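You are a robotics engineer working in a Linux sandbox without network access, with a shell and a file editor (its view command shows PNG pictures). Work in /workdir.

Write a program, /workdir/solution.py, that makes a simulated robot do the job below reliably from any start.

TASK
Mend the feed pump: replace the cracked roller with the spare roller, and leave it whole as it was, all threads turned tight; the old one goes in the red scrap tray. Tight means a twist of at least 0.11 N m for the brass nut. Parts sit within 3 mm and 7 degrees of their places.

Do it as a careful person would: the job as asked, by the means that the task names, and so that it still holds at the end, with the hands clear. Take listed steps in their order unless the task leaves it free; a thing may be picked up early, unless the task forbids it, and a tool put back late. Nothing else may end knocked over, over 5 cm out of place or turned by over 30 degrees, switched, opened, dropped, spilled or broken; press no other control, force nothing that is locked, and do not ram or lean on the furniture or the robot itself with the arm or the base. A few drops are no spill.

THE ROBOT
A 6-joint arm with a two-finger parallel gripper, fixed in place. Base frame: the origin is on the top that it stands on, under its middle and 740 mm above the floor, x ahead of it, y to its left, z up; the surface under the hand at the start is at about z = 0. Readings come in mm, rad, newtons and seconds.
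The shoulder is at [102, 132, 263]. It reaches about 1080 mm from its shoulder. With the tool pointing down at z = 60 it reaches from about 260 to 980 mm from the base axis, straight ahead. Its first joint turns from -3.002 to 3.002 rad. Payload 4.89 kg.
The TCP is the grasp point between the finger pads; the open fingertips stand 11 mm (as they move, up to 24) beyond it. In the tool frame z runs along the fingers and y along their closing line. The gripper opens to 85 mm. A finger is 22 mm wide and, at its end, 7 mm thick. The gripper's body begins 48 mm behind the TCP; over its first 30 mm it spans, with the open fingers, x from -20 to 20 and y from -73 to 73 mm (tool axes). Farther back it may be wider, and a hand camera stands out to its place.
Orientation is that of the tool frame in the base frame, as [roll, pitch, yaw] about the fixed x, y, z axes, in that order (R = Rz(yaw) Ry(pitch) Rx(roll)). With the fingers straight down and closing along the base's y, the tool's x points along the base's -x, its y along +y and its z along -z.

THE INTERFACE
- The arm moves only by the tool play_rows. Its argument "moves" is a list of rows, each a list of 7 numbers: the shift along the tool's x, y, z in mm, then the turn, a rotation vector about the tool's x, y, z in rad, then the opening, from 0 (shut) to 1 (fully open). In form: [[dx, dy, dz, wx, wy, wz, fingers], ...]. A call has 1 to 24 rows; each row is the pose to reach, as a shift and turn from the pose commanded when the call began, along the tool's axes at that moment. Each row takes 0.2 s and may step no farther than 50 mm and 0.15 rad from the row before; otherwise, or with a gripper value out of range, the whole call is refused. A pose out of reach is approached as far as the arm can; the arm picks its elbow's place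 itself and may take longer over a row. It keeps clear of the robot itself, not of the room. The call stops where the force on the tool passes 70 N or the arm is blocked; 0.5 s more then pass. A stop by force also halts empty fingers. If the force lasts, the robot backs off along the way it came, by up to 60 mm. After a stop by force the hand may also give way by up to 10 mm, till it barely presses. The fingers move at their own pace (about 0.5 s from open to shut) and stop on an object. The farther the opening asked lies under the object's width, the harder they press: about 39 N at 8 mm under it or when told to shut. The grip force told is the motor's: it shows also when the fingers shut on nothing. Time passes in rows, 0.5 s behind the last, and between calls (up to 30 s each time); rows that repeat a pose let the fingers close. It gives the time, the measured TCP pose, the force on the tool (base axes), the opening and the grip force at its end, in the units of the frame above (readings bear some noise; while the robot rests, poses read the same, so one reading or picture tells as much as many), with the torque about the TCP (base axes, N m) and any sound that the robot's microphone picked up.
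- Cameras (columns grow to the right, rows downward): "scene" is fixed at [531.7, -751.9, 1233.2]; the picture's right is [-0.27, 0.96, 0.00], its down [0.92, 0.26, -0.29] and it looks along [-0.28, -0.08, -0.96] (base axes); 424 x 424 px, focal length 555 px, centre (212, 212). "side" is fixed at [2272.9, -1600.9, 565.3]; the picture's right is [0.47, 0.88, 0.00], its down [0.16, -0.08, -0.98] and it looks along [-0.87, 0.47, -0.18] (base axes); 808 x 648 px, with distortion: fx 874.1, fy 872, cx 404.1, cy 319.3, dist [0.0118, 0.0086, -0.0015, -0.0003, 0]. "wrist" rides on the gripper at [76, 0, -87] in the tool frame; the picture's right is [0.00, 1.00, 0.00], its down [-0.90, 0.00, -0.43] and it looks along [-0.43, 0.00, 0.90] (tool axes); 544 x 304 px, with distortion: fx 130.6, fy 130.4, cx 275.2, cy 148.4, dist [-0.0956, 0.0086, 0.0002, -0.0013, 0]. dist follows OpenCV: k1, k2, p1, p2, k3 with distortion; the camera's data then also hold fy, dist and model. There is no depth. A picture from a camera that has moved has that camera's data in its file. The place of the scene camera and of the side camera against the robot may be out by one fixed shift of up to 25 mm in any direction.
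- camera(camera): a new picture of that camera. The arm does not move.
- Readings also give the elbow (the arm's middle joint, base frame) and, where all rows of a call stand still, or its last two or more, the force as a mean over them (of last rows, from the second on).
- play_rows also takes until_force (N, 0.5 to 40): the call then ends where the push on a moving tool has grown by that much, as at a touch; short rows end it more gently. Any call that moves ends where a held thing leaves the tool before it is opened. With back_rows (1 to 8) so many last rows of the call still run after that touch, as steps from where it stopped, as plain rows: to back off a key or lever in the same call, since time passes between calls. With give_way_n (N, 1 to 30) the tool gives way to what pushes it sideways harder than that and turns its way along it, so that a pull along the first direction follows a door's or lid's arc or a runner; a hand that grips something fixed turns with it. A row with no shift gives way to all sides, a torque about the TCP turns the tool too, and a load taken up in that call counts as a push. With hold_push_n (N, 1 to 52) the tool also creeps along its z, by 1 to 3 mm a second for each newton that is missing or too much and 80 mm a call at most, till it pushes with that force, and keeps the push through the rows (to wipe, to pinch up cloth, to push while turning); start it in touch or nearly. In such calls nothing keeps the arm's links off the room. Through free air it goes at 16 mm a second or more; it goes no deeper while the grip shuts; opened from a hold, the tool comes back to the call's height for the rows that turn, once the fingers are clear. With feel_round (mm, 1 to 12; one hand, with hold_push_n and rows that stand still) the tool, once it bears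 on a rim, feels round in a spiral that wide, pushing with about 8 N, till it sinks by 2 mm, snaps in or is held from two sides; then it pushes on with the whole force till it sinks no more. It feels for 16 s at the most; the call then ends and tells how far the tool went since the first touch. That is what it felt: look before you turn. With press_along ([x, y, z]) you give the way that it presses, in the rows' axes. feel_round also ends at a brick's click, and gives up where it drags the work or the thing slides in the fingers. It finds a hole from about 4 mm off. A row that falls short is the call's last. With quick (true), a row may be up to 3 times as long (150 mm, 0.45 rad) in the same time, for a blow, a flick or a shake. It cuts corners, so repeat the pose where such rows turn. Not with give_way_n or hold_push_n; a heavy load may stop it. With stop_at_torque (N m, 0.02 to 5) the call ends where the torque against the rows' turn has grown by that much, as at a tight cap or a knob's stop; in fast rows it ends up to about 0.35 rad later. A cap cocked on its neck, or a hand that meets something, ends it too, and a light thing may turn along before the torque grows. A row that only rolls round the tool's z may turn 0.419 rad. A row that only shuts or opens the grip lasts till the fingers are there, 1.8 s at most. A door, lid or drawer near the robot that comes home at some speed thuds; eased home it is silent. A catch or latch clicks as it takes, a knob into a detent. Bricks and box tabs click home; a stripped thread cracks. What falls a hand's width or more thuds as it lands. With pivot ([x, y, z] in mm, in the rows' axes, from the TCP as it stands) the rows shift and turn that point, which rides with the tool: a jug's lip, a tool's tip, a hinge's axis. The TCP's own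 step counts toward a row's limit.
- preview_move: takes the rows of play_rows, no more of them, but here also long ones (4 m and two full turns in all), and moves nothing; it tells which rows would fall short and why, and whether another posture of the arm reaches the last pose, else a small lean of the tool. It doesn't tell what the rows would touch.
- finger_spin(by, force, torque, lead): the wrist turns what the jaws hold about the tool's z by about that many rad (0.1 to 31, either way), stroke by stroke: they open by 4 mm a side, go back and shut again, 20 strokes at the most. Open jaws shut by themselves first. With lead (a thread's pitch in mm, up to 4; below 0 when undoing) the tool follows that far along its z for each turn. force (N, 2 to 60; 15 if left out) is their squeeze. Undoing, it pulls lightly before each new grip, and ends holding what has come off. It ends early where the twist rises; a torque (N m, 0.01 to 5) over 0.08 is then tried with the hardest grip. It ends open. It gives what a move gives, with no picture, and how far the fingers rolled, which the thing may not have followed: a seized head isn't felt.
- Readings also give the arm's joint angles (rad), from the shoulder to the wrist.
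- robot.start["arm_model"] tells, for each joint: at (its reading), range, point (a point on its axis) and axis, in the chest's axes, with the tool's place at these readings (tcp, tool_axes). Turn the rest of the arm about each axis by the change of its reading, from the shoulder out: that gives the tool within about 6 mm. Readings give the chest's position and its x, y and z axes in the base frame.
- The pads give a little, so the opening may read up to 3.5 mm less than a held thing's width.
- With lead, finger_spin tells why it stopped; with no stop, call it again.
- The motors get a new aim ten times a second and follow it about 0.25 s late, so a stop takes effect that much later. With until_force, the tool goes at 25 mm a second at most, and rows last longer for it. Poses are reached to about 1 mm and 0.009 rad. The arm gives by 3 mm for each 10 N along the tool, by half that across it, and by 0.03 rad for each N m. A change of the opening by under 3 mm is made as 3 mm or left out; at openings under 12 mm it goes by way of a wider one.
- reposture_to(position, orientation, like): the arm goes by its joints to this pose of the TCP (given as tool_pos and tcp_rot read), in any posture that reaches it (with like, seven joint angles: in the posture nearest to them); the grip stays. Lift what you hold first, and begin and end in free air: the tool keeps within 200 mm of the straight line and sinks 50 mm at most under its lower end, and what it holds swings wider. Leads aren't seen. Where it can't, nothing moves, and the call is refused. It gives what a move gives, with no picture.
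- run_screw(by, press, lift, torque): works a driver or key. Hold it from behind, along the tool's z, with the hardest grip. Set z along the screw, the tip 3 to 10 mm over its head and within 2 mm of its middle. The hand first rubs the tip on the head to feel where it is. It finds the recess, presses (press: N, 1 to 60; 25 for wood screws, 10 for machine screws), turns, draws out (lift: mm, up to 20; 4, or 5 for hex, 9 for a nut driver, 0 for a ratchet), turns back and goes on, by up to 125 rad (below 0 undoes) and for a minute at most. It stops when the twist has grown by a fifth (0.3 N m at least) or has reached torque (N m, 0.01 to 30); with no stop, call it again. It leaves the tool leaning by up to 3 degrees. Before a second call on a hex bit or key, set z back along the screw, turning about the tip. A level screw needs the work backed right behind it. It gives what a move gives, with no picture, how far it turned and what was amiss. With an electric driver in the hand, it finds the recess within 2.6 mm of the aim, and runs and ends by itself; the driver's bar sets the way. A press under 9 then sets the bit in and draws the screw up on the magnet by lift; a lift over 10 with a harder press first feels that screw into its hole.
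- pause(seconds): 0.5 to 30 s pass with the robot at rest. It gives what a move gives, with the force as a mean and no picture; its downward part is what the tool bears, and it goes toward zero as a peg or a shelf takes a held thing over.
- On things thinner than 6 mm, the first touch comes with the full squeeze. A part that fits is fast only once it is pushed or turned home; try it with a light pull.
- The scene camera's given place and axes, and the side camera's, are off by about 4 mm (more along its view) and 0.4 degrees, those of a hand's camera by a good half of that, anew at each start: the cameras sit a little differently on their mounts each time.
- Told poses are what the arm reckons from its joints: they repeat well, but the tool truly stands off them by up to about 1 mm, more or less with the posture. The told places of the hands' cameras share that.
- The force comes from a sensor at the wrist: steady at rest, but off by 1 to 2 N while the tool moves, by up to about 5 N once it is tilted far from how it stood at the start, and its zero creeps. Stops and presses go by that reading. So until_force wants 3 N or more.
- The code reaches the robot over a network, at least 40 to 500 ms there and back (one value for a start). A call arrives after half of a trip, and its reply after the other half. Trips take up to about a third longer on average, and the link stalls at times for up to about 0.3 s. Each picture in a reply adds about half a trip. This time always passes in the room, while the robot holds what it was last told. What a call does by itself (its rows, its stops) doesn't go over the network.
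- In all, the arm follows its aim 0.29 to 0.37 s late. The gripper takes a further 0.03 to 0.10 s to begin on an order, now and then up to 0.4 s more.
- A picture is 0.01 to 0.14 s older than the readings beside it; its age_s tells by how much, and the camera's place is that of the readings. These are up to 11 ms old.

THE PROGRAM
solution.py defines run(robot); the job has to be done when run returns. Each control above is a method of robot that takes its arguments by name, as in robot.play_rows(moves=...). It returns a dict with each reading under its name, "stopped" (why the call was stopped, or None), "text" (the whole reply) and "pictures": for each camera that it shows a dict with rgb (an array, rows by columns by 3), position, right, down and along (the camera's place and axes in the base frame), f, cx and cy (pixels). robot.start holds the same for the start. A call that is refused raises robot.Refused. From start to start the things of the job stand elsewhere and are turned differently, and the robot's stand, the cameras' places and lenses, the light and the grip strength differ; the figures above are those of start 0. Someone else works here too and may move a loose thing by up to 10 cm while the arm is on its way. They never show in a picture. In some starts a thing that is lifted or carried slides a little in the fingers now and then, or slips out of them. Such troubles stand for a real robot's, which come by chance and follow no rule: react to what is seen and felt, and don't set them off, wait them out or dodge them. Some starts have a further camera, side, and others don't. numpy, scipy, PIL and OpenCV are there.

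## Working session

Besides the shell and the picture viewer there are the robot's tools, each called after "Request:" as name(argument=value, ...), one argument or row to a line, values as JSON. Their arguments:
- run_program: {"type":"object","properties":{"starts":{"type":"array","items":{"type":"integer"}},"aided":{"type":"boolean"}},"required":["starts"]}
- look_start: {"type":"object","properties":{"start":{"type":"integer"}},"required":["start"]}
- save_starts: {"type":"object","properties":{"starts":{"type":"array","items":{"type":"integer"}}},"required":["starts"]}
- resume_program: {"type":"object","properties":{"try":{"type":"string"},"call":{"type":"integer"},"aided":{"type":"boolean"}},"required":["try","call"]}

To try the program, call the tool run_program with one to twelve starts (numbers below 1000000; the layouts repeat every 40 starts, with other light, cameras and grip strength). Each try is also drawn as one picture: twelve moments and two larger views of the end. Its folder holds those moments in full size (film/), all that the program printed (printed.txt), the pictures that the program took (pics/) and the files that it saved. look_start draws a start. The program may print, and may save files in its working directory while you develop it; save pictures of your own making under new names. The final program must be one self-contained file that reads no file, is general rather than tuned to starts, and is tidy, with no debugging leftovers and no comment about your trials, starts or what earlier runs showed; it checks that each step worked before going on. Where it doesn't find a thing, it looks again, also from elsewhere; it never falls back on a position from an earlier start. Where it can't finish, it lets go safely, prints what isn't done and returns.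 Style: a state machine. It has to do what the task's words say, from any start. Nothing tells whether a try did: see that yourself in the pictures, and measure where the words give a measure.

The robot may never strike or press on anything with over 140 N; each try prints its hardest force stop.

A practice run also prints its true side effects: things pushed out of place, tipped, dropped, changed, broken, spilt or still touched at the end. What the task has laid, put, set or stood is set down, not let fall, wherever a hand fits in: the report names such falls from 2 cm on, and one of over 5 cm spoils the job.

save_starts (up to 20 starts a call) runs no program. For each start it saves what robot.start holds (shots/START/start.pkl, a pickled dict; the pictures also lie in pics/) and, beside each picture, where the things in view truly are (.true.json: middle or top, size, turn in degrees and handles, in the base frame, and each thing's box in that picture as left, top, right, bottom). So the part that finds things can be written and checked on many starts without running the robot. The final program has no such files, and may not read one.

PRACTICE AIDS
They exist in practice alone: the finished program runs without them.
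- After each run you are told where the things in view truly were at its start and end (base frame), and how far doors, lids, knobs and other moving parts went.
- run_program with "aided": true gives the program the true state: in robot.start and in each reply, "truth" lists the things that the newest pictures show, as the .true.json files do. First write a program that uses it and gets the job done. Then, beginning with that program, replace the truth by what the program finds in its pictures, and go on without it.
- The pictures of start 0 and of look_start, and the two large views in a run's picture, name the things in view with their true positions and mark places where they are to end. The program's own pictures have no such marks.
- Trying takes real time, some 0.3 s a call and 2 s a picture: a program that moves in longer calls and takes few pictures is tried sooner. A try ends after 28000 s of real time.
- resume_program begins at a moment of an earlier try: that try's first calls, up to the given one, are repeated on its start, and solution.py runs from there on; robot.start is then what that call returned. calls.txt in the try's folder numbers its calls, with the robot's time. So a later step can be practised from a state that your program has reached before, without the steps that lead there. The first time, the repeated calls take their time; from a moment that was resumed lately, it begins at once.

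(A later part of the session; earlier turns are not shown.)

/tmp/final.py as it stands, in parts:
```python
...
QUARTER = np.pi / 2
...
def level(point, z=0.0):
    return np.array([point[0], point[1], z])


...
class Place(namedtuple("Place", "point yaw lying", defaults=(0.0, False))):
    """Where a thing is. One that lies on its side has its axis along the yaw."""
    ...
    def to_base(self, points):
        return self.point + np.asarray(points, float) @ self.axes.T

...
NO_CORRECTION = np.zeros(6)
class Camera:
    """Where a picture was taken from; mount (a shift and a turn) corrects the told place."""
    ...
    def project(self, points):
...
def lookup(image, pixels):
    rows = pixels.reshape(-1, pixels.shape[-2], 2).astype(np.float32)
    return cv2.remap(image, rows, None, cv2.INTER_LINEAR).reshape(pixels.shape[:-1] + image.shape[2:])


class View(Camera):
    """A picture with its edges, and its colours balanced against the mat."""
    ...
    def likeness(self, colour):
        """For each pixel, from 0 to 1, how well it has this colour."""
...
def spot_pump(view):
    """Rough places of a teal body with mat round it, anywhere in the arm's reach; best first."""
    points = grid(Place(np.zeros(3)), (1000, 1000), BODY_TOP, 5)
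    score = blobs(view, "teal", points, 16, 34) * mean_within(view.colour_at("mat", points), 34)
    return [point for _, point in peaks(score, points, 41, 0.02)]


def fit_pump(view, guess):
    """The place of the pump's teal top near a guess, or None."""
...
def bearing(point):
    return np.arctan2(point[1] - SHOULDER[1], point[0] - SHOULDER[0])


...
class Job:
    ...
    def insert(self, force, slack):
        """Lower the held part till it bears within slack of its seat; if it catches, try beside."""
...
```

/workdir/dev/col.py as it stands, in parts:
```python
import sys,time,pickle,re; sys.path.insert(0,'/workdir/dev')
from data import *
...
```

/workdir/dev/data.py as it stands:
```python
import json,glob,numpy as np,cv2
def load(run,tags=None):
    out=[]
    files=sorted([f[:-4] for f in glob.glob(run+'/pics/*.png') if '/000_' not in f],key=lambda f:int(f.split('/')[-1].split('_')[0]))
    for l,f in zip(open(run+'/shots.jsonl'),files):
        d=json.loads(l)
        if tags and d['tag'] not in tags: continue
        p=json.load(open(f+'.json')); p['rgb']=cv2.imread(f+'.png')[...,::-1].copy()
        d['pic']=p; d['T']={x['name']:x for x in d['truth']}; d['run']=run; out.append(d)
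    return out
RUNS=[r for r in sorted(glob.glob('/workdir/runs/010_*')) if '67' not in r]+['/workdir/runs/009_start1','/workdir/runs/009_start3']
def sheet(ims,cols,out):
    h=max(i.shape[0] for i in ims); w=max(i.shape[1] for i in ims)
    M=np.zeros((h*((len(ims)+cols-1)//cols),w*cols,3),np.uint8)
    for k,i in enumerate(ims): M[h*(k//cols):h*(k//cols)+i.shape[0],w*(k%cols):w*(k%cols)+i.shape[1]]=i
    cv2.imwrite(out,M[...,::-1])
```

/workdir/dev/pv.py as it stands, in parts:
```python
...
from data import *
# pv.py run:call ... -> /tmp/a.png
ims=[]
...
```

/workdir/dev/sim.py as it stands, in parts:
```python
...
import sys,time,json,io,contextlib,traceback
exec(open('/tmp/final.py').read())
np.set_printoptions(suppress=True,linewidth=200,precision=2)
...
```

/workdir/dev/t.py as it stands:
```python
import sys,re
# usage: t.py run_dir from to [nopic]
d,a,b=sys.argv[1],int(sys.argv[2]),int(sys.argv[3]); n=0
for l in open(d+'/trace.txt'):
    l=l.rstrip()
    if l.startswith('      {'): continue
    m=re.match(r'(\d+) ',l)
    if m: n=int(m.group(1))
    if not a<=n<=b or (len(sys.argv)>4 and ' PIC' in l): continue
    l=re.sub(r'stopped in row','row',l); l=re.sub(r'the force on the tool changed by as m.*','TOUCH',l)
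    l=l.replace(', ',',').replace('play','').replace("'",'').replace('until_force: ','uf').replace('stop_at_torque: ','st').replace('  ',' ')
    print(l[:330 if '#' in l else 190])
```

Request:
run_program(
  starts=[100,101,102,103,104,105,106,107,108,109],
  aided=true,
)

```text
start 100: the program ran to its end; ended at 546 s after 311 calls; force stops 0; side effects: none; picture: runs/015_start100/film.png
truly, at the start (base frame, mm): spare roller middle [388.0, -715.0, 10.0], turned 100.0 degrees; pump roller middle [235.0, -749.0, 77.0], turned 0.0 degrees; pump roller middle [195.0, -749.0, 77.0], turned 0.0 degrees; roller retainer middle [215.0, -766.0, 95.0], turned 0.0 degrees; brass nut middle [215.0, -760.0, 110.0], turned 0.0 degrees; pump cover middle [215.0, -760.0, 98.0], turned 0.0 degrees; cracked roller middle [215.0, -783.0, 77.0], turned 0.0 degrees; red scrap tray inside top [485.0, -765.0, 4.0], turned 0.0 degrees; fermenter vessel middle [205.0, -300.0, 68.0], turned -180.0 degrees; air sparger middle [76.0, -415.0, 71.0], turned 180.0 degrees; fermenter leaflet middle [380.0, -564.0, 133.0], turned 180.0 degrees; harvest tube middle [53.0, -366.0, 63.0], turned -180.0 degrees; impeller middle [265.0, -172.0, 9.0], turned 180.0 degrees; acidity probe middle [29.0, -414.0, 61.0], turned 180.0 degrees; spacer sleeve middle [200.0, -165.0, 10.0], turned 180.0 degrees; stirrer shaft middle [5.0, -366.0, 72.0], turned -180.0 degrees
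truly, at the end (base frame, mm): spare roller middle [215.0, -783.0, 77.0], turned 101.0 degrees; pump roller middle [235.0, -749.0, 77.0], turned 0.0 degrees; pump roller middle [196.0, -749.0, 77.0], turned 0.0 degrees; roller retainer middle [215.0, -766.0, 95.0], turned 0.0 degrees; brass nut middle [215.0, -760.0, 110.0], turned 89.0 degrees; pump cover middle [215.0, -760.0, 98.0], turned 3.0 degrees; cracked roller middle [475.0, -778.0, 14.0], turned 0.0 degrees; red scrap tray inside top [485.0, -765.0, 4.0], turned 0.0 degrees; feed pump middle [215.0, -766.0, 57.0], turned 0.0 degrees; fermenter leaflet middle [380.0, -564.0, 133.0], turned 180.0 degrees; scrap tray middle [485.0, -765.0, 11.0], turned 0.0 degrees; pump leaflet middle [-74.0, -555.0, 133.0], turned -1.0 degrees
Could not take the cover off: the cover was lost (stopped in row 9: the held thing left the tool; the commanded pose is now the measured one)
Could not take the cover off: the arm stopped on its way (stopped in row 4: the held thing left the tool; the commanded pose is now the measured one)
The pump is mended.

start 101: the program ran to its end; ended at 267 s after 145 calls; force stops 0; side effects: none; picture: runs/015_start101/film.png
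truly, at the start (base frame, mm): spare roller middle [122.0, -872.0, 10.0], turned -130.0 degrees; pump roller middle [235.0, -749.0, 77.0], turned 0.0 degrees; pump roller middle [195.0, -749.0, 77.0], turned 0.0 degrees; roller retainer middle [215.0, -766.0, 95.0], turned 0.0 degrees; brass nut middle [215.0, -760.0, 110.0], turned 0.0 degrees; pump cover middle [215.0, -760.0, 98.0], turned 0.0 degrees; cracked roller middle [215.0, -783.0, 77.0], turned 0.0 degrees; red scrap tray inside top [485.0, -765.0, 4.0], turned 0.0 degrees; head plate middle [515.0, -345.0, 16.0], turned 180.0 degrees; fermenter leaflet middle [380.0, -564.0, 133.0], turned 180.0 degrees; thumb nut middle [447.0, -200.0, 8.0], turned 180.0 degrees; fermenter vessel middle [205.0, -300.0, 68.0], turned -180.0 degrees; impeller middle [265.0, -172.0, 9.0], turned 180.0 degrees; rotor leaflet middle [746.0, -620.0, 133.0], turned 90.0 degrees
truly, at the end (base frame, mm): spare roller middle [122.0, -872.0, 10.0], turned -130.0 degrees; pump roller middle [235.0, -749.0, 77.0], turned 0.0 degrees; pump roller middle [195.0, -749.0, 77.0], turned 0.0 degrees; roller retainer middle [215.0, -766.0, 95.0], turned 0.0 degrees; brass nut middle [215.0, -760.0, 110.0], turned 0.0 degrees; pump cover middle [215.0, -760.0, 98.0], turned 0.0 degrees; cracked roller middle [215.0, -783.0, 77.0], turned 0.0 degrees; red scrap tray inside top [485.0, -765.0, 4.0], turned 0.0 degrees; pump leaflet middle [-79.0, -579.0, 133.0], turned -1.0 degrees; temperature probe middle [-67.0, -414.0, 61.0], turned 180.0 degrees; oxygen probe middle [-19.0, -414.0, 61.0], turned 180.0 degrees; air sparger middle [76.0, -415.0, 71.0], turned 180.0 degrees; acidity probe middle [29.0, -414.0, 61.0], turned 180.0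 degrees; feed pump middle [215.0, -766.0, 57.0], turned 0.0 degrees
Could not find the pump, the tray and the spare roller: the arm fell short of its goal
Could not find the pump, the tray and the spare roller: the arm fell short of its goal
Could not find the pump, the tray and the spare roller: the pump is not to be seen
Could not find the pump, the tray and the spare roller: the pump is not to be seen
Could not find the pump, the tray and the spare roller: the arm fell short of its goal
Could not let go safely: the arm fell short of its goal
Not done: find the pump, the tray and the spare roller; measure the wrist camera's mount; take the cover off; unscrew the brass nut; lift the retainer off; put the cracked roller in the scrap tray; fit the spare roller; put the retainer back; screw the brass nut on tight; press the cover home; take the hand clear

start 102: the program ran to its end; ended at 783 s after 403 calls; force stops 0; side effects: none; picture: runs/015_start102/film.png
truly, at the start (base frame, mm): spare roller middle [338.0, -760.0, 10.0], turned 176.0 degrees; pump roller middle [185.0, -749.0, 77.0], turned 0.0 degrees; pump roller middle [145.0, -749.0, 77.0], turned 0.0 degrees; roller retainer middle [165.0, -766.0, 95.0], turned 0.0 degrees; brass nut middle [165.0, -760.0, 110.0], turned 0.0 degrees; pump cover middle [165.0, -760.0, 98.0], turned 0.0 degrees; cracked roller middle [165.0, -783.0, 77.0], turned 0.0 degrees; red scrap tray inside top [435.0, -765.0, 4.0], turned 0.0 degrees; thumb nut middle [397.0, -200.0, 8.0], turned 180.0 degrees
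truly, at the end (base frame, mm): spare roller middle [164.0, -783.0, 77.0], turned 147.0 degrees; pump roller middle [184.0, -749.0, 77.0], turned 0.0 degrees; pump roller middle [145.0, -749.0, 77.0], turned 0.0 degrees; roller retainer middle [164.0, -766.0, 95.0], turned 0.0 degrees; brass nut middle [165.0, -760.0, 110.0], turned 167.0 degrees; pump cover middle [165.0, -760.0, 98.0], turned 0.0 degrees; cracked roller middle [423.0, -778.0, 14.0], turned 0.0 degrees; red scrap tray inside top [435.0, -765.0, 4.0], turned 0.0 degrees; feed pump middle [165.0, -766.0, 57.0], turned 0.0 degrees; fermenter leaflet middle [330.0, -564.0, 133.0], turned 180.0 degrees; scrap tray middle [435.0, -765.0, 11.0], turned 0.0 degrees; pump leaflet middle [-130.0, -604.0, 133.0], turned 2.0 degrees
Could not screw the brass nut on tight: the nut jammed above its seat
The pump is mended.

start 103: the program ran to its end; ended at 407 s after 261 calls; force stops 0; side effects: none; picture: runs/015_start103/film.png
truly, at the start (base frame, mm): spare roller middle [80.0, -733.0, 10.0], turned 81.0 degrees; pump roller middle [285.0, -698.0, 77.0], turned 0.0 degrees; pump roller middle [245.0, -698.0, 77.0], turned 0.0 degrees; roller retainer middle [265.0, -715.0, 95.0], turned 0.0 degrees; brass nut middle [265.0, -710.0, 110.0], turned 0.0 degrees; pump cover middle [265.0, -710.0, 98.0], turned 0.0 degrees; cracked roller middle [265.0, -733.0, 77.0], turned 0.0 degrees; red scrap tray inside top [535.0, -715.0, 4.0], turned 0.0 degrees; fermenter leaflet middle [430.0, -513.0, 133.0], turned 180.0 degrees; feed pump middle [265.0, -716.0, 57.0], turned 0.0 degrees; air sparger middle [126.0, -365.0, 71.0], turned 180.0 degrees; acidity probe middle [79.0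, -364.0, 61.0], turned 180.0 degrees; harvest tube middle [103.0, -316.0, 63.0], turned -180.0 degrees; pump leaflet middle [-27.0, -541.0, 133.0], turned 1.0 degrees; oxygen probe middle [31.0, -364.0, 61.0], turned 180.0 degrees; stirrer shaft middle [55.0, -316.0, 72.0], turned -180.0 degrees
truly, at the end (base frame, mm): spare roller middle [80.0, -733.0, 10.0], turned 81.0 degrees; pump roller middle [285.0, -698.0, 77.0], turned 0.0 degrees; pump roller middle [245.0, -698.0, 77.0], turned 0.0 degrees; roller retainer middle [421.0, -755.0, 8.0], turned 0.0 degrees; brass nut middle [122.0, -789.0, 7.0], turned 85.0 degrees; pump cover middle [-47.0, -741.0, 43.0], turned 3.0 degrees; cracked roller middle [399.0, -740.0, 14.0], turned -13.0 degrees; red scrap tray inside top [535.0, -715.0, 4.0], turned 0.0 degrees; feed pump middle [265.0, -715.0, 57.0], turned 0.0 degrees; fermenter leaflet middle [430.0, -513.0, 133.0], turned 180.0 degrees; pump leaflet middle [-27.0, -541.0, 133.0], turned 1.0 degrees; scrap tray middle [535.0, -715.0, 11.0], turned 0.0 degrees; air sparger middle [126.0, -365.0, 71.0], turned 180.0 degrees
Could not take the cover off: the cover found nothing to stand on
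Could not put the cracked roller in the scrap tray: the arm stopped on its way (stopped in row 6: the held thing left the tool; the commanded pose is now the measured one)
Could not free the hand and look round again: the cracked roller is not to be seen
Could not free the hand and look round again: the cracked roller is not to be seen
Could not free the hand and look round again: the cracked roller is not to be seen
Could not free the hand and look round again: the cracked roller is not to be seen
Not done: put the cracked roller in the scrap tray; fit the spare roller; put the retainer back; screw the brass nut on tight; press the cover home; take the hand clear

start 104: the program ran to its end; ended at 522 s after 284 calls; force stops 0; side effects: none; picture: runs/015_start104/film.png
truly, at the start (base frame, mm): spare roller middle [140.0, -883.0, 10.0], turned 149.0 degrees; pump roller middle [185.0, -749.0, 77.0], turned 0.0 degrees; pump roller middle [145.0, -749.0, 77.0], turned 0.0 degrees; roller retainer middle [165.0, -766.0, 95.0], turned 0.0 degrees; brass nut middle [165.0, -760.0, 110.0], turned 0.0 degrees; pump cover middle [165.0, -760.0, 98.0], turned 0.0 degrees; cracked roller middle [165.0, -783.0, 77.0], turned 0.0 degrees; red scrap tray inside top [435.0, -765.0, 4.0], turned 0.0 degrees; air sparger middle [26.0, -415.0, 71.0], turned 180.0 degrees; harvest tube middle [3.0, -366.0, 63.0], turned -180.0 degrees; acidity probe middle [-21.0, -414.0, 61.0], turned 180.0 degrees; stirrer shaft middle [-45.0, -366.0, 72.0], turned -180.0 degrees; oxygen probe middle [-69.0, -414.0, 61.0], turned 180.0 degrees; fermenter leaflet middle [330.0, -564.0, 133.0], turned 180.0 degrees; fermenter vessel middle [155.0, -300.0, 68.0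], turned -180.0 degrees; temperature probe middle [-117.0, -414.0, 61.0], turned 180.0 degrees
truly, at the end (base frame, mm): spare roller middle [166.0, -781.0, 77.0], turned 148.0 degrees; pump roller middle [186.0, -748.0, 77.0], turned -1.0 degrees; pump roller middle [146.0, -747.0, 77.0], turned -1.0 degrees; roller retainer middle [166.0, -764.0, 95.0], turned -1.0 degrees; brass nut middle [166.0, -759.0, 110.0], turned -44.0 degrees; pump cover middle [166.0, -759.0, 98.0], turned -1.0 degrees; cracked roller middle [424.0, -778.0, 14.0], turned 0.0 degrees; red scrap tray inside top [435.0, -765.0, 4.0], turned 0.0 degrees; feed pump middle [166.0, -765.0, 57.0], turned -1.0 degrees; fermenter leaflet middle [330.0, -564.0, 133.0], turned 180.0 degrees; scrap tray middle [435.0, -765.0, 11.0], turned 0.0 degrees; pump leaflet middle [-135.0, -576.0, 133.0], turned 4.0 degrees
Could not take the cover off: the arm stopped on its way (stopped in row 5: the held thing left the tool; the commanded pose is now the measured one)
The pump is mended.

start 105: the program ran to its end; ended at 566 s after 274 calls; force stops 0; side effects: none; picture: runs/015_start105/film.png
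truly, at the start (base frame, mm): spare roller middle [66.0, -804.0, 10.0], turned 179.0 degrees; pump roller middle [185.0, -749.0, 77.0], turned 0.0 degrees; pump roller middle [145.0, -749.0, 77.0], turned 0.0 degrees; roller retainer middle [165.0, -766.0, 95.0], turned 0.0 degrees; brass nut middle [165.0, -760.0, 110.0], turned 0.0 degrees; pump cover middle [165.0, -760.0, 98.0], turned 0.0 degrees; cracked roller middle [165.0, -783.0, 77.0], turned 0.0 degrees; red scrap tray inside top [435.0, -765.0, 4.0], turned 0.0 degrees; pump leaflet middle [-128.0, -564.0, 133.0], turned 1.0 degrees; feed pump middle [165.0, -766.0, 57.0], turned 0.0 degrees; air sparger middle [26.0, -415.0, 71.0], turned 180.0 degrees; acidity probe middle [-21.0, -414.0, 61.0], turned 180.0 degrees
truly, at the end (base frame, mm): spare roller middle [165.0, -783.0, 77.0], turned 104.0 degrees; pump roller middle [184.0, -748.0, 77.0], turned 0.0 degrees; pump roller middle [145.0, -748.0, 77.0], turned 0.0 degrees; roller retainer middle [164.0, -766.0, 95.0], turned 0.0 degrees; brass nut middle [165.0, -760.0, 110.0], turned 81.0 degrees; pump cover middle [165.0, -760.0, 98.0], turned 0.0 degrees; cracked roller middle [424.0, -776.0, 14.0], turned 0.0 degrees; red scrap tray inside top [435.0, -765.0, 4.0], turned 0.0 degrees; feed pump middle [165.0, -766.0, 57.0], turned 0.0 degrees; fermenter leaflet middle [330.0, -564.0, 133.0], turned 180.0 degrees; scrap tray middle [435.0, -765.0, 11.0], turned 0.0 degrees; pump leaflet middle [-128.0, -564.0, 133.0], turned 1.0 degrees
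The pump is mended.

start 106: the program ran to its end; ended at 570 s after 281 calls; force stops 0; side effects: none; picture: runs/015_start106/film.png
truly, at the start (base frame, mm): spare roller middle [34.0, -789.0, 10.0], turned 116.0 degrees; pump roller middle [185.0, -749.0, 77.0], turned 0.0 degrees; pump roller middle [145.0, -749.0, 77.0], turned 0.0 degrees; roller retainer middle [165.0, -766.0, 95.0], turned 0.0 degrees; brass nut middle [165.0, -760.0, 110.0], turned 0.0 degrees; pump cover middle [165.0, -760.0, 98.0], turned 0.0 degrees; cracked roller middle [165.0, -783.0, 77.0], turned 0.0 degrees; red scrap tray inside top [435.0, -765.0, 4.0], turned 0.0 degrees; air sparger middle [26.0, -415.0, 71.0], turned 180.0 degrees; acidity probe middle [-21.0, -414.0, 61.0], turned 180.0 degrees; harvest tube middle [3.0, -366.0, 63.0], turned -180.0 degrees; oxygen probe middle [-69.0, -414.0, 61.0], turned 180.0 degrees; stirrer shaft middle [-45.0, -366.0, 72.0], turned -180.0 degrees; pump leaflet middle [-137.0, -582.0, 133.0], turned 1.0 degrees; temperature probe middle [-117.0, -414.0, 61.0], turned 180.0 degrees; probe holder middle [-45.0, -390.0, 18.0], turned -180.0 degrees
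truly, at the end (base frame, mm): spare roller middle [166.0, -783.0, 77.0], turned 104.0 degrees; pump roller middle [185.0, -749.0, 77.0], turned 1.0 degrees; pump roller middle [146.0, -748.0, 77.0], turned 0.0 degrees; roller retainer middle [165.0, -766.0, 95.0], turned 0.0 degrees; brass nut middle [165.0, -760.0, 110.0], turned 84.0 degrees; pump cover middle [165.0, -760.0, 98.0], turned -1.0 degrees; cracked roller middle [426.0, -778.0, 14.0], turned -2.0 degrees; red scrap tray inside top [435.0, -765.0, 4.0], turned 0.0 degrees; feed pump middle [165.0, -766.0, 57.0], turned 0.0 degrees; fermenter leaflet middle [330.0, -564.0, 133.0], turned 180.0 degrees; scrap tray middle [435.0, -765.0, 11.0], turned 0.0 degrees; pump leaflet middle [-137.0, -582.0, 133.0], turned 1.0 degrees
Could not lift the retainer off: the arm stopped on its way (stopped in row 2: the held thing left the tool; the commanded pose is now the measured one)
The pump is mended.

start 107: the program ran to its end; ended at 514 s after 276 calls; force stops 0; side effects: none; picture: runs/015_start107/film.png
truly, at the start (base frame, mm): spare roller middle [57.0, -782.0, 10.0], turned -14.0 degrees; pump roller middle [185.0, -749.0, 77.0], turned 0.0 degrees; roller retainer middle [165.0, -766.0, 95.0], turned 0.0 degrees; brass nut middle [165.0, -760.0, 110.0], turned 0.0 degrees; pump cover middle [165.0, -760.0, 98.0], turned 0.0 degrees; cracked roller middle [165.0, -783.0, 77.0], turned 0.0 degrees; red scrap tray inside top [435.0, -765.0, 4.0], turned 0.0 degrees; fermenter leaflet middle [330.0, -564.0, 133.0], turned 180.0 degrees; air sparger middle [26.0, -415.0, 71.0], turned 180.0 degrees; harvest tube middle [3.0, -366.0, 63.0], turned -180.0 degrees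; acidity probe middle [-21.0, -414.0, 61.0], turned 180.0 degrees; fermenter vessel middle [155.0, -300.0, 68.0], turned 180.0 degrees; stirrer shaft middle [-45.0, -366.0, 72.0], turned -180.0 degrees; oxygen probe middle [-69.0, -414.0, 61.0], turned 180.0 degrees; feed pump middle [165.0, -766.0, 57.0], turned 0.0 degrees; probe holder middle [-45.0, -390.0, 18.0], turned -180.0 degrees
truly, at the end (base frame, mm): spare roller middle [165.0, -783.0, 77.0], turned -74.0 degrees; pump roller middle [185.0, -749.0, 77.0], turned 0.0 degrees; roller retainer middle [165.0, -766.0, 95.0], turned 0.0 degrees; brass nut middle [165.0, -760.0, 110.0], turned 87.0 degrees; pump cover middle [165.0, -760.0, 98.0], turned 0.0 degrees; cracked roller middle [424.0, -778.0, 14.0], turned -1.0 degrees; red scrap tray inside top [435.0, -765.0, 4.0], turned 0.0 degrees; feed pump middle [165.0, -766.0, 57.0], turned 0.0 degrees; fermenter leaflet middle [330.0, -564.0, 133.0], turned 180.0 degrees; scrap tray middle [435.0, -765.0, 11.0], turned 0.0 degrees; pump leaflet middle [-131.0, -592.0, 133.0], turned -1.0 degrees
The pump is mended.

start 108: the program ran to its end; ended at 594 s after 275 calls; force stops 0; side effects: none; picture: runs/015_start108/film.png
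truly, at the start (base frame, mm): spare roller middle [283.0, -752.0, 10.0], turned 88.0 degrees; pump roller middle [377.0, -611.0, 77.0], turned 45.0 degrees; pump roller middle [349.0, -639.0, 77.0], turned 45.0 degrees; roller retainer middle [375.0, -637.0, 95.0], turned 45.0 degrees; brass nut middle [371.0, -633.0, 110.0], turned 45.0 degrees; pump cover middle [371.0, -633.0, 98.0], turned 45.0 degrees; cracked roller middle [387.0, -649.0, 77.0], turned 45.0 degrees; red scrap tray inside top [566.0, -445.0, 4.0], turned 45.0 degrees; fermenter leaflet middle [349.0, -377.0, 133.0], turned -135.0 degrees; rotor leaflet middle [648.0, -158.0, 133.0], turned 135.0 degrees; scrap tray middle [566.0, -445.0, 11.0], turned 45.0 degrees; head plate middle [290.0, -127.0, 16.0], turned -135.0 degrees
truly, at the end (base frame, mm): spare roller middle [387.0, -649.0, 77.0], turned 87.0 degrees; pump roller middle [377.0, -611.0, 77.0], turned 44.0 degrees; pump roller middle [349.0, -639.0, 77.0], turned 45.0 degrees; roller retainer middle [375.0, -637.0, 95.0], turned 45.0 degrees; brass nut middle [371.0, -633.0, 110.0], turned 124.0 degrees; pump cover middle [371.0, -633.0, 98.0], turned 44.0 degrees; cracked roller middle [566.0, -462.0, 14.0], turned 44.0 degrees; red scrap tray inside top [566.0, -446.0, 4.0], turned 45.0 degrees; feed pump middle [375.0, -637.0, 57.0], turned 45.0 degrees; fermenter leaflet middle [349.0, -377.0, 133.0], turned -135.0 degrees; scrap tray middle [566.0, -446.0, 11.0], turned 45.0 degrees; pump leaflet middle [33.0, -704.0, 133.0], turned 46.0 degrees
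The pump is mended.

start 109: the program ran to its end; ended at 570 s after 276 calls; force stops 0; side effects: none; picture: runs/015_start109/film.png
truly, at the start (base frame, mm): spare roller middle [546.0, -585.0, 10.0], turned -27.0 degrees; pump roller middle [625.0, -434.0, 77.0], turned 45.0 degrees; pump roller middle [596.0, -462.0, 77.0], turned 45.0 degrees; roller retainer middle [623.0, -460.0, 95.0], turned 45.0 degrees; brass nut middle [619.0, -456.0, 110.0], turned 45.0 degrees; pump cover middle [619.0, -456.0, 98.0], turned 45.0 degrees; cracked roller middle [635.0, -472.0, 77.0], turned 45.0 degrees; red scrap tray inside top [813.0, -269.0, 4.0], turned 45.0 degrees; fermenter leaflet middle [597.0, -201.0, 133.0], turned -135.0 degrees; head plate middle [537.0, 49.0, 16.0], turned -135.0 degrees; fermenter vessel middle [286.0, -138.0, 68.0], turned -135.0 degrees; thumb nut middle [387.0, 104.0, 8.0], turned -135.0 degrees; impeller middle [238.0, -5.0, 9.0], turned -135.0 degrees; air sparger middle [277.0, -311.0, 71.0], turned -135.0 degrees; spacer sleeve middle [187.0, -46.0, 10.0], turned -135.0 degrees; harvest tube middle [225.0, -292.0, 63.0], turned -135.0 degrees
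truly, at the end (base frame, mm): spare roller middle [635.0, -472.0, 77.0], turned -27.0 degrees; pump roller middle [625.0, -434.0, 77.0], turned 45.0 degrees; pump roller middle [597.0, -462.0, 77.0], turned 45.0 degrees; roller retainer middle [623.0, -460.0, 95.0], turned 45.0 degrees; brass nut middle [619.0, -456.0, 110.0], turned 133.0 degrees; pump cover middle [619.0, -456.0, 98.0], turned 45.0 degrees; cracked roller middle [814.0, -285.0, 14.0], turned 43.0 degrees; red scrap tray inside top [813.0, -269.0, 4.0], turned 45.0 degrees; feed pump middle [623.0, -460.0, 57.0], turned 45.0 degrees; fermenter leaflet middle [597.0, -201.0, 133.0], turned -135.0 degrees; scrap tray middle [813.0, -269.0, 11.0], turned 45.0 degrees; pump leaflet middle [294.0, -563.0, 133.0], turned 44.0 degrees
The pump is mended.
```

```bash
cd /workdir; python3 dev/r.py 015 | cut -c1-330 | grep -v "pump is mended. calls [0-9]*$"; python3 dev/t.py runs/015_start101 1 14 | cut -c1-150; for s in 100 103 104 106; do echo == $s; for n in $(grep "left the tool" runs/015_start$s/trace.txt | grep -v TROU| cut -d' ' -f1); do python3 dev/t.py runs/015_start$s $((n-1)) $((n)) x | grep -v '#' | cut -c1-130; done; done
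```

```text
100 fit0.17 [38:the cover was lost (stopped in row 9: the held thing left] [54:the arm stopped on its way (stopped in row 4: the held th] ins [1, 1, 1, 1] spin ['3.787', '0.0'] snap LOW 33:take/cover e0.23 c1.0 BIG 49:take/cover[-0.3, -2.0] 294:take/cover[-0.6, -2.2]
101 [25:the arm fell short of its goal] [50:the arm fell short of its goal] [82:the pump is not to be seen] [116:the pump is not to be seen] [143:the arm fell short of its goal] [145:the arm fell short of its goal] ins [] spin [] NOSNAP  
     Not done: find the pump, the tray and the spare roller; meas calls 145
102 fit0.14 [320:the nut jammed above its seat] ins [1, 1, 1, 1, 1] spin ['3.875', '0.0', '3.875', '0.017'] snap  BIG 144:take/crack[-1.1, -2.8] 167:take/spare[0.2, -2.6] 215:take/brass[-0.6, -2.6] 332:take/brass[-0.5, -2.0]
103 fit0.19 [44:the cover found nothing to stand on] 154:{'heard': 'thud'} [154:the arm stopped on its way (stopped in row 6: the held th] [185:the cracked roller is not to be seen] [210:the cracked roller is not to be seen] [234:the cracked roller is not to be seen] [260:the cracked roller is not to be seen] ins [] spin [] NOSN
     Not done: put the cracked roller in the scrap tray; fit the  calls 261
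104 fit0.35 [41:the arm stopped on its way (stopped in row 5: the held th] ins [1, 1, 1, 1] spin ['7.994', '1.082', '0.017'] snap LOW 13:sight/cover e0.22 c1.0 46:in_seat/cover e0.17 c0.42 BIG 32:take/cover[0.1, 3.0] 120:take/retai[0.7, 2.1] 182:sight/rotor[2.1, 1.1] 263:take/cover[0.3, 4.0]
105 fit0.21 ins [1, 1, 1, 1] spin ['3.84', '0.0'] snap  BIG 32:take/cover[-0.7, 1.9] 116:take/retai[-1.2, 2.0]
106 fit0.1 [129:the arm stopped on its way (stopped in row 2: the held th] ins [1, 1, 1, 1] spin ['3.857', '0.0'] snap LOW 135:in_seat/retai e0.28 c0.22 BIG 249:fit_nut/brass[2.4, 0.7]
107 fit0.12 ins [1, 1, 1, 1] spin ['4.276', '0.0'] snap  BIG 161:take/spare[2.0, -0.4]
108 fit0.19 ins [1, 1, 1, 1] spin ['3.84', '0.0'] snap  
109 fit0.14 ins [1, 1, 1, 1] spin ['3.787', '0.0'] snap  
1 2 t2 p[500.1,-359.5,338.8] F[0.0,0.0,-0.03] Tz0.0 w41.9 J-0.923 T0.00
2 PIC survey
3 1 t3 p[500.0,-359.5,339.5] F[0.1,-0.2,0.3] Tz0.0 w41.9 J-0.923 T0.00
4 14 t7 p[215.4,-805.0,339.3] F[-0.1,0.0,0.0] Tz-0.01 w41.9 J-0.166 T0.00
5 PIC survey
6 1 t10 p[215.5,-805.0,339.2] F[-0.03,0.08,0.24] Tz-0.01 w41.9 J-0.168 T0.00
7 14 t13 p[476.9,-343.4,339.9] F[-0.2,-0.4,0.0] Tz0.0 w41.9 J-0.246 T0.01
8 10 t16 p[599.3,0.6,339.2] F[-0.2,0.2,0.3] Tz0.0 w41.9 J-0.251 T0.00
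9 PIC survey
10 1 t18 p[599.2,0.4,339.2] F[-0.03,-0.04,0.44] Tz0.01 w41.9 J-0.251 T0.00
11 8 t21 p[857.4,-187.7,339.2] F[-0.1,0.2,0.2] Tz0.0 w41.9 J-0.168 T0.01
12 PIC survey
13 1 t24 p[857.7,-187.5,339.4] F[0.07,0.14,0.1] Tz-0.01 w41.9 J-0.168 T0.01
14 9 t26 p[533.0,-259.0,340.0] F[0.1,-0.1,0.4] Tz-0.01 w41.9 J-0.253 T0.01
== 100
37 2 t53 p[215.3,-760.3,153.9] F[-1.87,-0.06,0.49] Tz0.02 w23.9 J0.035 T0.00 cov[0.3,-0.1,55.9]y0t0
38 15 t55 p[215.5,-760.8,169.6] F[0.1,0.1,-0.4] Tz0.0 w0.0 J0.035 T0.00 row 9: the held thing left the tool; the commanded pose is
53 15 t75 p[214.9,-760.2,183.5] F[-0.3,-0.4,-1.6] Tz-0.03 w23.9 J0.028 T0.00 cov[0.1,0.2,54.5]y0t0
54 4 t76 p[215.1,-760.7,230.4] F[0.0,0.0,-0.2] Tz-0.01 w0.0 J0.028 T0.00 row 4: the held thing left the tool; the commanded pose i
== 103
153 1 t276 p[265.4,-732.4,165.0] F[0.05,-0.05,-0.78] Tz-0.01 w18.1 J0.086 T0.00 cra[0.5,-0.4,23.0]y0t0
154 7 t278 p[482.1,-748.7,152.6] F[-1.0,-0.2,-0.8] Tz0.01 w0.0 J0.358 T0.01 row 6: the held thing left the tool; the commanded pos
== 104
40 3 t54 p[27.0,-777.0,117.7] F[-0.8,0.4,-2.4] Tz0.01 w24.0 J-0.216 T0.00 cov[0.0,0.0,54.7]y0t0
41 5 t56 p[-133.0,-796.7,118.5] F[0.4,0.7,-0.2] Tz0.0 w0.0 J-0.403 T0.00 row 5: the held thing left the tool; the commanded pose i
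== 106
128 2 t243 p[127.4,-897.3,120.2] F[0.8,0.0,-0.4] Tz-0.01 w22.0 J-0.068 T0.00 ret[-5.7,-0.4,26.2]y0t0
129 2 t245 p[127.4,-897.2,53.5] F[-0.6,0.3,0.7] Tz-0.01 w0.0 J-0.068 T0.00 row 2: the held thing left the tool; the commanded pose
```

```bash
cd /workdir; cat > /tmp/q.py <<'E'
import sys; sys.path.insert(0,'/workdir/dev')
from data import *
exec(open('/tmp/final.py').read())
np.set_printoptions(suppress=True,precision=2)
D=load('/workdir/runs/015_start101'); d=[x for x in D if x['n']==5][0]
V=View(d['pic']); S=spot_pump(V); print(S[:3]); print([fit_pump(V,Place(p,bearing(p)+QUARTER)) for p in S[:1]])
F=Place(np.array([215.,-760,0])); q=V.project(F.to_base([[55,50,54],[-55,50,54],[55,-50,54],[-55,-50,54],[150,-100,0]])); t=lookup(V.tint,q); print(t,np.degrees(np.arctan2(t[:,1],t[:,0])),lookup(V.light,q))
g=lambda c:np.repeat((V.likeness(c)*255).astype(np.uint8)[...,None],3,2)
sheet([d['pic']['rgb'],g('teal'),g('mat')],3,'/tmp/a.png')
E
python3 /tmp/q.py; python3 dev/t.py runs/015_start102 254 262 | cut -c1-150;  python3 dev/t.py runs/015_start103 42 46 | cut -c1-150; python3 dev/t.py runs/015_start104 222 256 x| grep -v "^[0-9]* 2 t"| cut -c1-140
```

```text
[array([ 855., -570.,   54.]), array([ 495., -565.,   54.]), array([  30., -650.,   54.])]
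[Place(point=array([ 885.59, -551.97,    0.  ]), yaw=np.float64(1.5387643115057252), lying=False)]
[[-0.53  0.15]
 [-0.67  0.16]
 [-0.63  0.17]
 [-0.69  0.18]
 [-0.39  0.31]] [164.25 166.77 164.87 165.22 141.21] [-0.15 -0.43 -0.27 -0.69  0.33]
254 3 t464 p[164.7,-760.1,161.5] F[0.5,0.6,-0.6] Tz-0.01 w32.3 J-0.286 T0.01
255 PIC insert
  # M fit_nut brass_nut e0.43 c1.00 d[0.0,0.0,3.2] err [-1.4,-0.4,3.7]
  # STATE remove_nut
256 3 t466 p[162.9,-836.0,155.7] F[0.7,1.0,0.1] Tz0.0 w32.3 J-0.031 T0.00
257 PIC remove_nut
  # M sight brass_nut e0.61 c1.00 d[0.7,-0.1,0.0] err [-0.8,-0.6,0.5]
  # > take brass nut
258 2 t467 p[162.8,-835.9,155.4] F[0.69,1.12,0.08] Tz0.0 w32.3 J-0.033 T0.01
259 2 t468 p[164.0,-760.3,162.3] F[0.4,0.0,-0.6] Tz0.02 w32.3 J-0.059 T0.00
260 PIC take
  # M take brass_nut e0.44 c1.00 d[0.0,-1.0,0.0] err [-0.7,-1.5,0.5]
261 6 t470 p[164.0,-760.6,148.1] F[0.9,0.5,0.7] Tz0.02 w32.3 J-0.065 T0.00
262 6 {uf6} t472 p[164.2,-760.7,130.1] F[0.8,0.6,0.1] Tz0.03 w32.3 J-0.065 T0.00 nut[0.6,0.9,20.1]y88t0
42 2 t70 p[-58.6,-749.2,118.5] F[-0.1,0.2,-1.4] Tz0.0 w23.9 J-0.335 T0.00 cov[0.1,-0.3,57.5]y2t0
43 1 t71 p[-58.7,-749.3,109.5] F[0.1,0.1,0.3] Tz-0.01 w23.6 J-0.335 T0.00
44 13 {uf4} t72 p[-58.0,-748.8,110.2] F[0.0,-0.2,0.6] Tz0.0 w0.0 J-0.335 T0.00 row 3: TOUCH
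  # TROUBLE the cover found nothing to stand on
  # STATE recover
45 2 t74 p[-58.0,-748.8,110.1] F[0.0,-0.14,-0.16] Tz0.0 w28.9 J-0.335 T0.00
46 10 t76 p[262.0,-768.5,340.6] F[-0.1,0.0,-0.6] Tz0.0 w28.9 J0.086 T0.00
222 6 t335 p[167.7,-759.6,147.9] F[-0.5,0.4,-1.0] Tz0.01 w21.6 J-0.023 T0.00 nut[-1.4,0.3,18.9]y78t0
223 13 {uf6} t337 p[167.8,-759.8,138.7] F[-0.2,0.0,-0.3] Tz0.02 w21.6 J-0.023 T0.00 nut[-1.2,0.2,18.7]y78t0 row 8: TOUCH
224 3 t338 p[167.8,-759.9,138.7] F[-0.2,0.17,1.69] Tz0.01 w21.6 J-0.023 T0.00 nut[-1.1,0.2,18.7]y78t0
225 8 t341 p[167.3,-759.7,137.7] F[-1.3,0.7,0.7] Tz0.02 w21.6 J-2.798 T0.01 nut[-0.9,-0.5,18.7]y-123t1
226 15 {st0.12} t344 p[165.9,-760.4,135.0] F[-5.9,-1.7,-2.4] Tz0.05 w21.6 J2.801 T0.00 nut[-1.3,-0.6,19.0]y-85t0
227 4 t346 p[165.8,-759.9,135.1] F[-4.89,-4.04,-12.39] Tz0.0 w21.6 J2.803 T0.00 nut[-0.8,-0.5,19.1]y-85t0
228 3 t347 p[165.7,-759.9,135.0] F[-4.51,-1.2,-4.49] Tz0.03 w21.6 J2.801 T0.00 nut[-0.7,-0.6,19.0]y-85t0
230 16 t352 p[167.8,-759.7,136.1] F[-0.3,0.8,-0.2] Tz0.01 w32.4 J-2.808 T0.00 nut[-0.0,1.9,20.1]y-85t0
232 16 {st0.12} t358 p[165.5,-758.9,135.1] F[-6.3,3.2,-0.3] Tz0.04 w22.0 J2.801 T0.00 nut[0.3,-0.5,20.1]y-47t0
234 16 t363 p[168.0,-759.5,135.1] F[0.1,0.8,-1.1] Tz-0.01 w31.6 J-2.8 T0.01 nut[0.2,1.9,20.1]y-47t0
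236 15 {st0.12} t369 p[165.6,-758.4,134.5] F[-5.6,6.2,0.5] Tz0.01 w21.2 J2.801 T0.01 nut[0.9,-0.3,20.5]y1t0
238 16 t375 p[167.8,-760.1,134.6] F[-0.3,0.1,-0.9] Tz0.01 w32.4 J-2.805 T0.00 nut[-0.3,2.0,20.6]y1t0
240 16 {st0.12} t380 p[165.7,-758.8,133.7] F[-5.1,2.7,-0.1] Tz0.03 w21.6 J2.798 T0.01 nut[0.4,-0.3,20.7]y36t0
242 15 t385 p[167.9,-760.0,133.1] F[-0.3,0.1,-1.3] Tz0.01 w32.4 J-2.8 T0.00 nut[-0.2,2.1,20.1]y36t0
244 15 {st0.12} t390 p[165.8,-759.1,132.6] F[-5.7,2.2,-0.3] Tz0.03 w22.0 J2.801 T0.01 nut[0.1,-0.3,20.6]y75t0
246 16 t395 p[168.0,-759.4,132.7] F[-0.2,0.3,-0.5] Tz-0.01 w31.6 J-2.796 T0.00 nut[0.4,2.0,20.7]y75t0
248 15 {st0.12} t401 p[165.6,-758.4,131.6] F[-7.4,4.3,0.6] Tz0.03 w21.2 J2.801 T0.01 nut[0.9,-0.3,20.6]y121t0
249 fing0 {by: 8,force: 25,torque: 0.18,lead: 1.0} t438 p[165.8,-758.9,131.2] F[-0.1,0.27,-0.69] Tz-0.01 w32.4 J1.379 T0.02 nut[0.6,0.2,21.2
250 fing0 {by: 8,force: 25,torque: 0.18,lead: 1.0} t461 p[165.6,-758.3,131.1] F[-0.13,0.63,-0.72] Tz0.01 w32.4 J-0.595 T0.02 nut[-0.9,0.3,21
251 fing0 {by: 8,force: 25,torque: 0.18,lead: 1.0} t472 p[165.5,-758.2,131.1] F[-0.45,0.39,-0.52] Tz0.01 w32.4 J-0.548 T0.01 nut[-1.0,0.2,21
253 3 t474 p[165.5,-758.0,162.5] F[0.1,-0.1,-1.3] Tz0.01 w32.4 J-0.55 T0.01
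  # M fit_nut brass_nut e0.28 c1.00 d[0.0,0.0,-7.0] err [1.6,-0.3,-6.5]
255 5 t476 p[166.8,-835.4,155.5] F[0.1,0.5,-0.7] Tz0.01 w32.4 J-0.021 T0.00
  # M in_seat brass_nut e0.55 c1.00 d[-1.0,1.0,0.0] err [0.7,0.7,0.5]
  # STATE fit_cover
```

View /tmp/a.png

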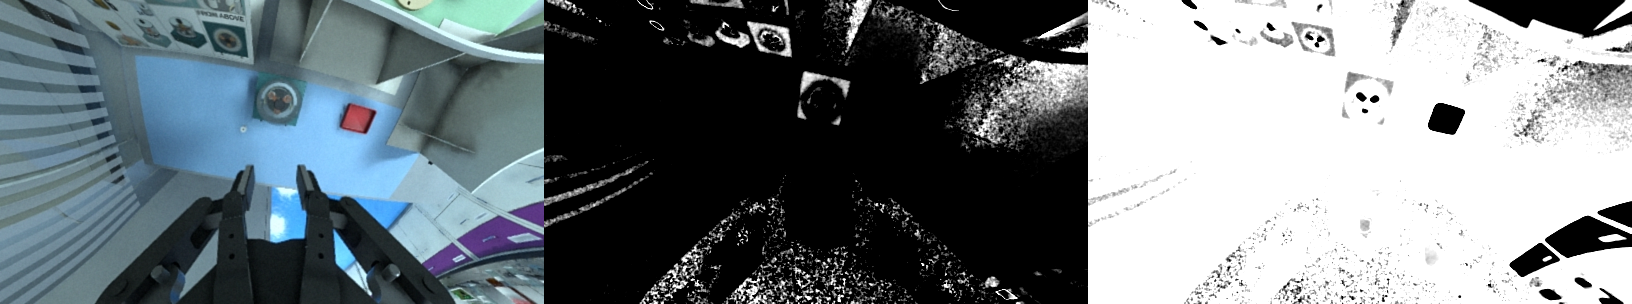

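```bash
cd /workdir; python3 -c "import mujoco" 2>&1 | tail -1; cat > /tmp/wb.py <<'E'
import sys; sys.path.insert(0,'/workdir/dev')
from data import *
exec(open('/tmp/final.py').read())
np.set_printoptions(suppress=True,precision=2,linewidth=200)
def raw(p):
    rgb=cv2.GaussianBlur(p['rgb'].astype(np.float32),(0,0),0.6); L=np.log(rgb+6); return L[...,::2]-L[...,1:2],L.mean(2)
def mat_true(p,F,tint):
    q=Camera(p,NO_CORRECTION).project(F.to_base([[x,y,0] for x in (-330,-250,-180,130,180) for y in (-200,-130,-80,0)]))
    h,w=tint.shape[:2]; ok=(q[:,0]>2)&(q[:,0]<w-2)&(q[:,1]>2)&(q[:,1]<(h-2 if h>400 else 170))
    return np.median(lookup(tint,q[ok]),0) if ok.sum()>4 else None
items=[]
for r in sorted(glob.glob('/workdir/runs/01[0-9]_*')):
    s=int(r.split('start')[1]); T={x['name']:x for x in json.load(open(f'/workdir/shots/{s%40}/pics/000_scene.true.json'))['things']}
    F=Place(level(T['pump cover']['centre']),np.radians(T['pump cover']['yaw']))
    if any(i[0]==s for i in items): continue
    try: D=load(r)
    except Exception: continue
    items.append((s,F,[d['pic'] for d in D if d['cam']=='scene'][:1],[d['pic'] for d in D if d['cam']=='wrist']))
import pickle; pickle.dump([(s,tuple(F),a,b[:4]+b[4::6]) for s,F,a,b in items],open('/tmp/wb.pkl','wb'))
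G=[];S=[];M=[]
for s,F,sc,wr in items:
    t,l=raw(wr[1]); m=mat_true(wr[1],F,t)
    if m is None: continue
    G.append([*(m-np.median(t[255:,235:315].reshape(-1,2),0)),*(m-np.median(t.reshape(-1,2),0)),*m])
    for p in sc:
        t,l=raw(p); m=mat_true(p,F,t)
        if m is not None: S.append([*(m-np.median(t.reshape(-1,2),0)),*m])
for n,A in (('wrist mat-gripper, mat-median, mat',G),('scene mat-median, mat',S)):
    A=np.array(A); print(n,len(A)); print(np.percentile(A,[0,10,50,90,100],axis=0))
E
python3 /tmp/wb.py
```

```text
Traceback (most recent call last):
  File "/tmp/wb.py", line 22, in <module>
    t,l=raw(wr[1]); m=mat_true(wr[1],F,t)
            ~~^^^
IndexError: list index out of range
```

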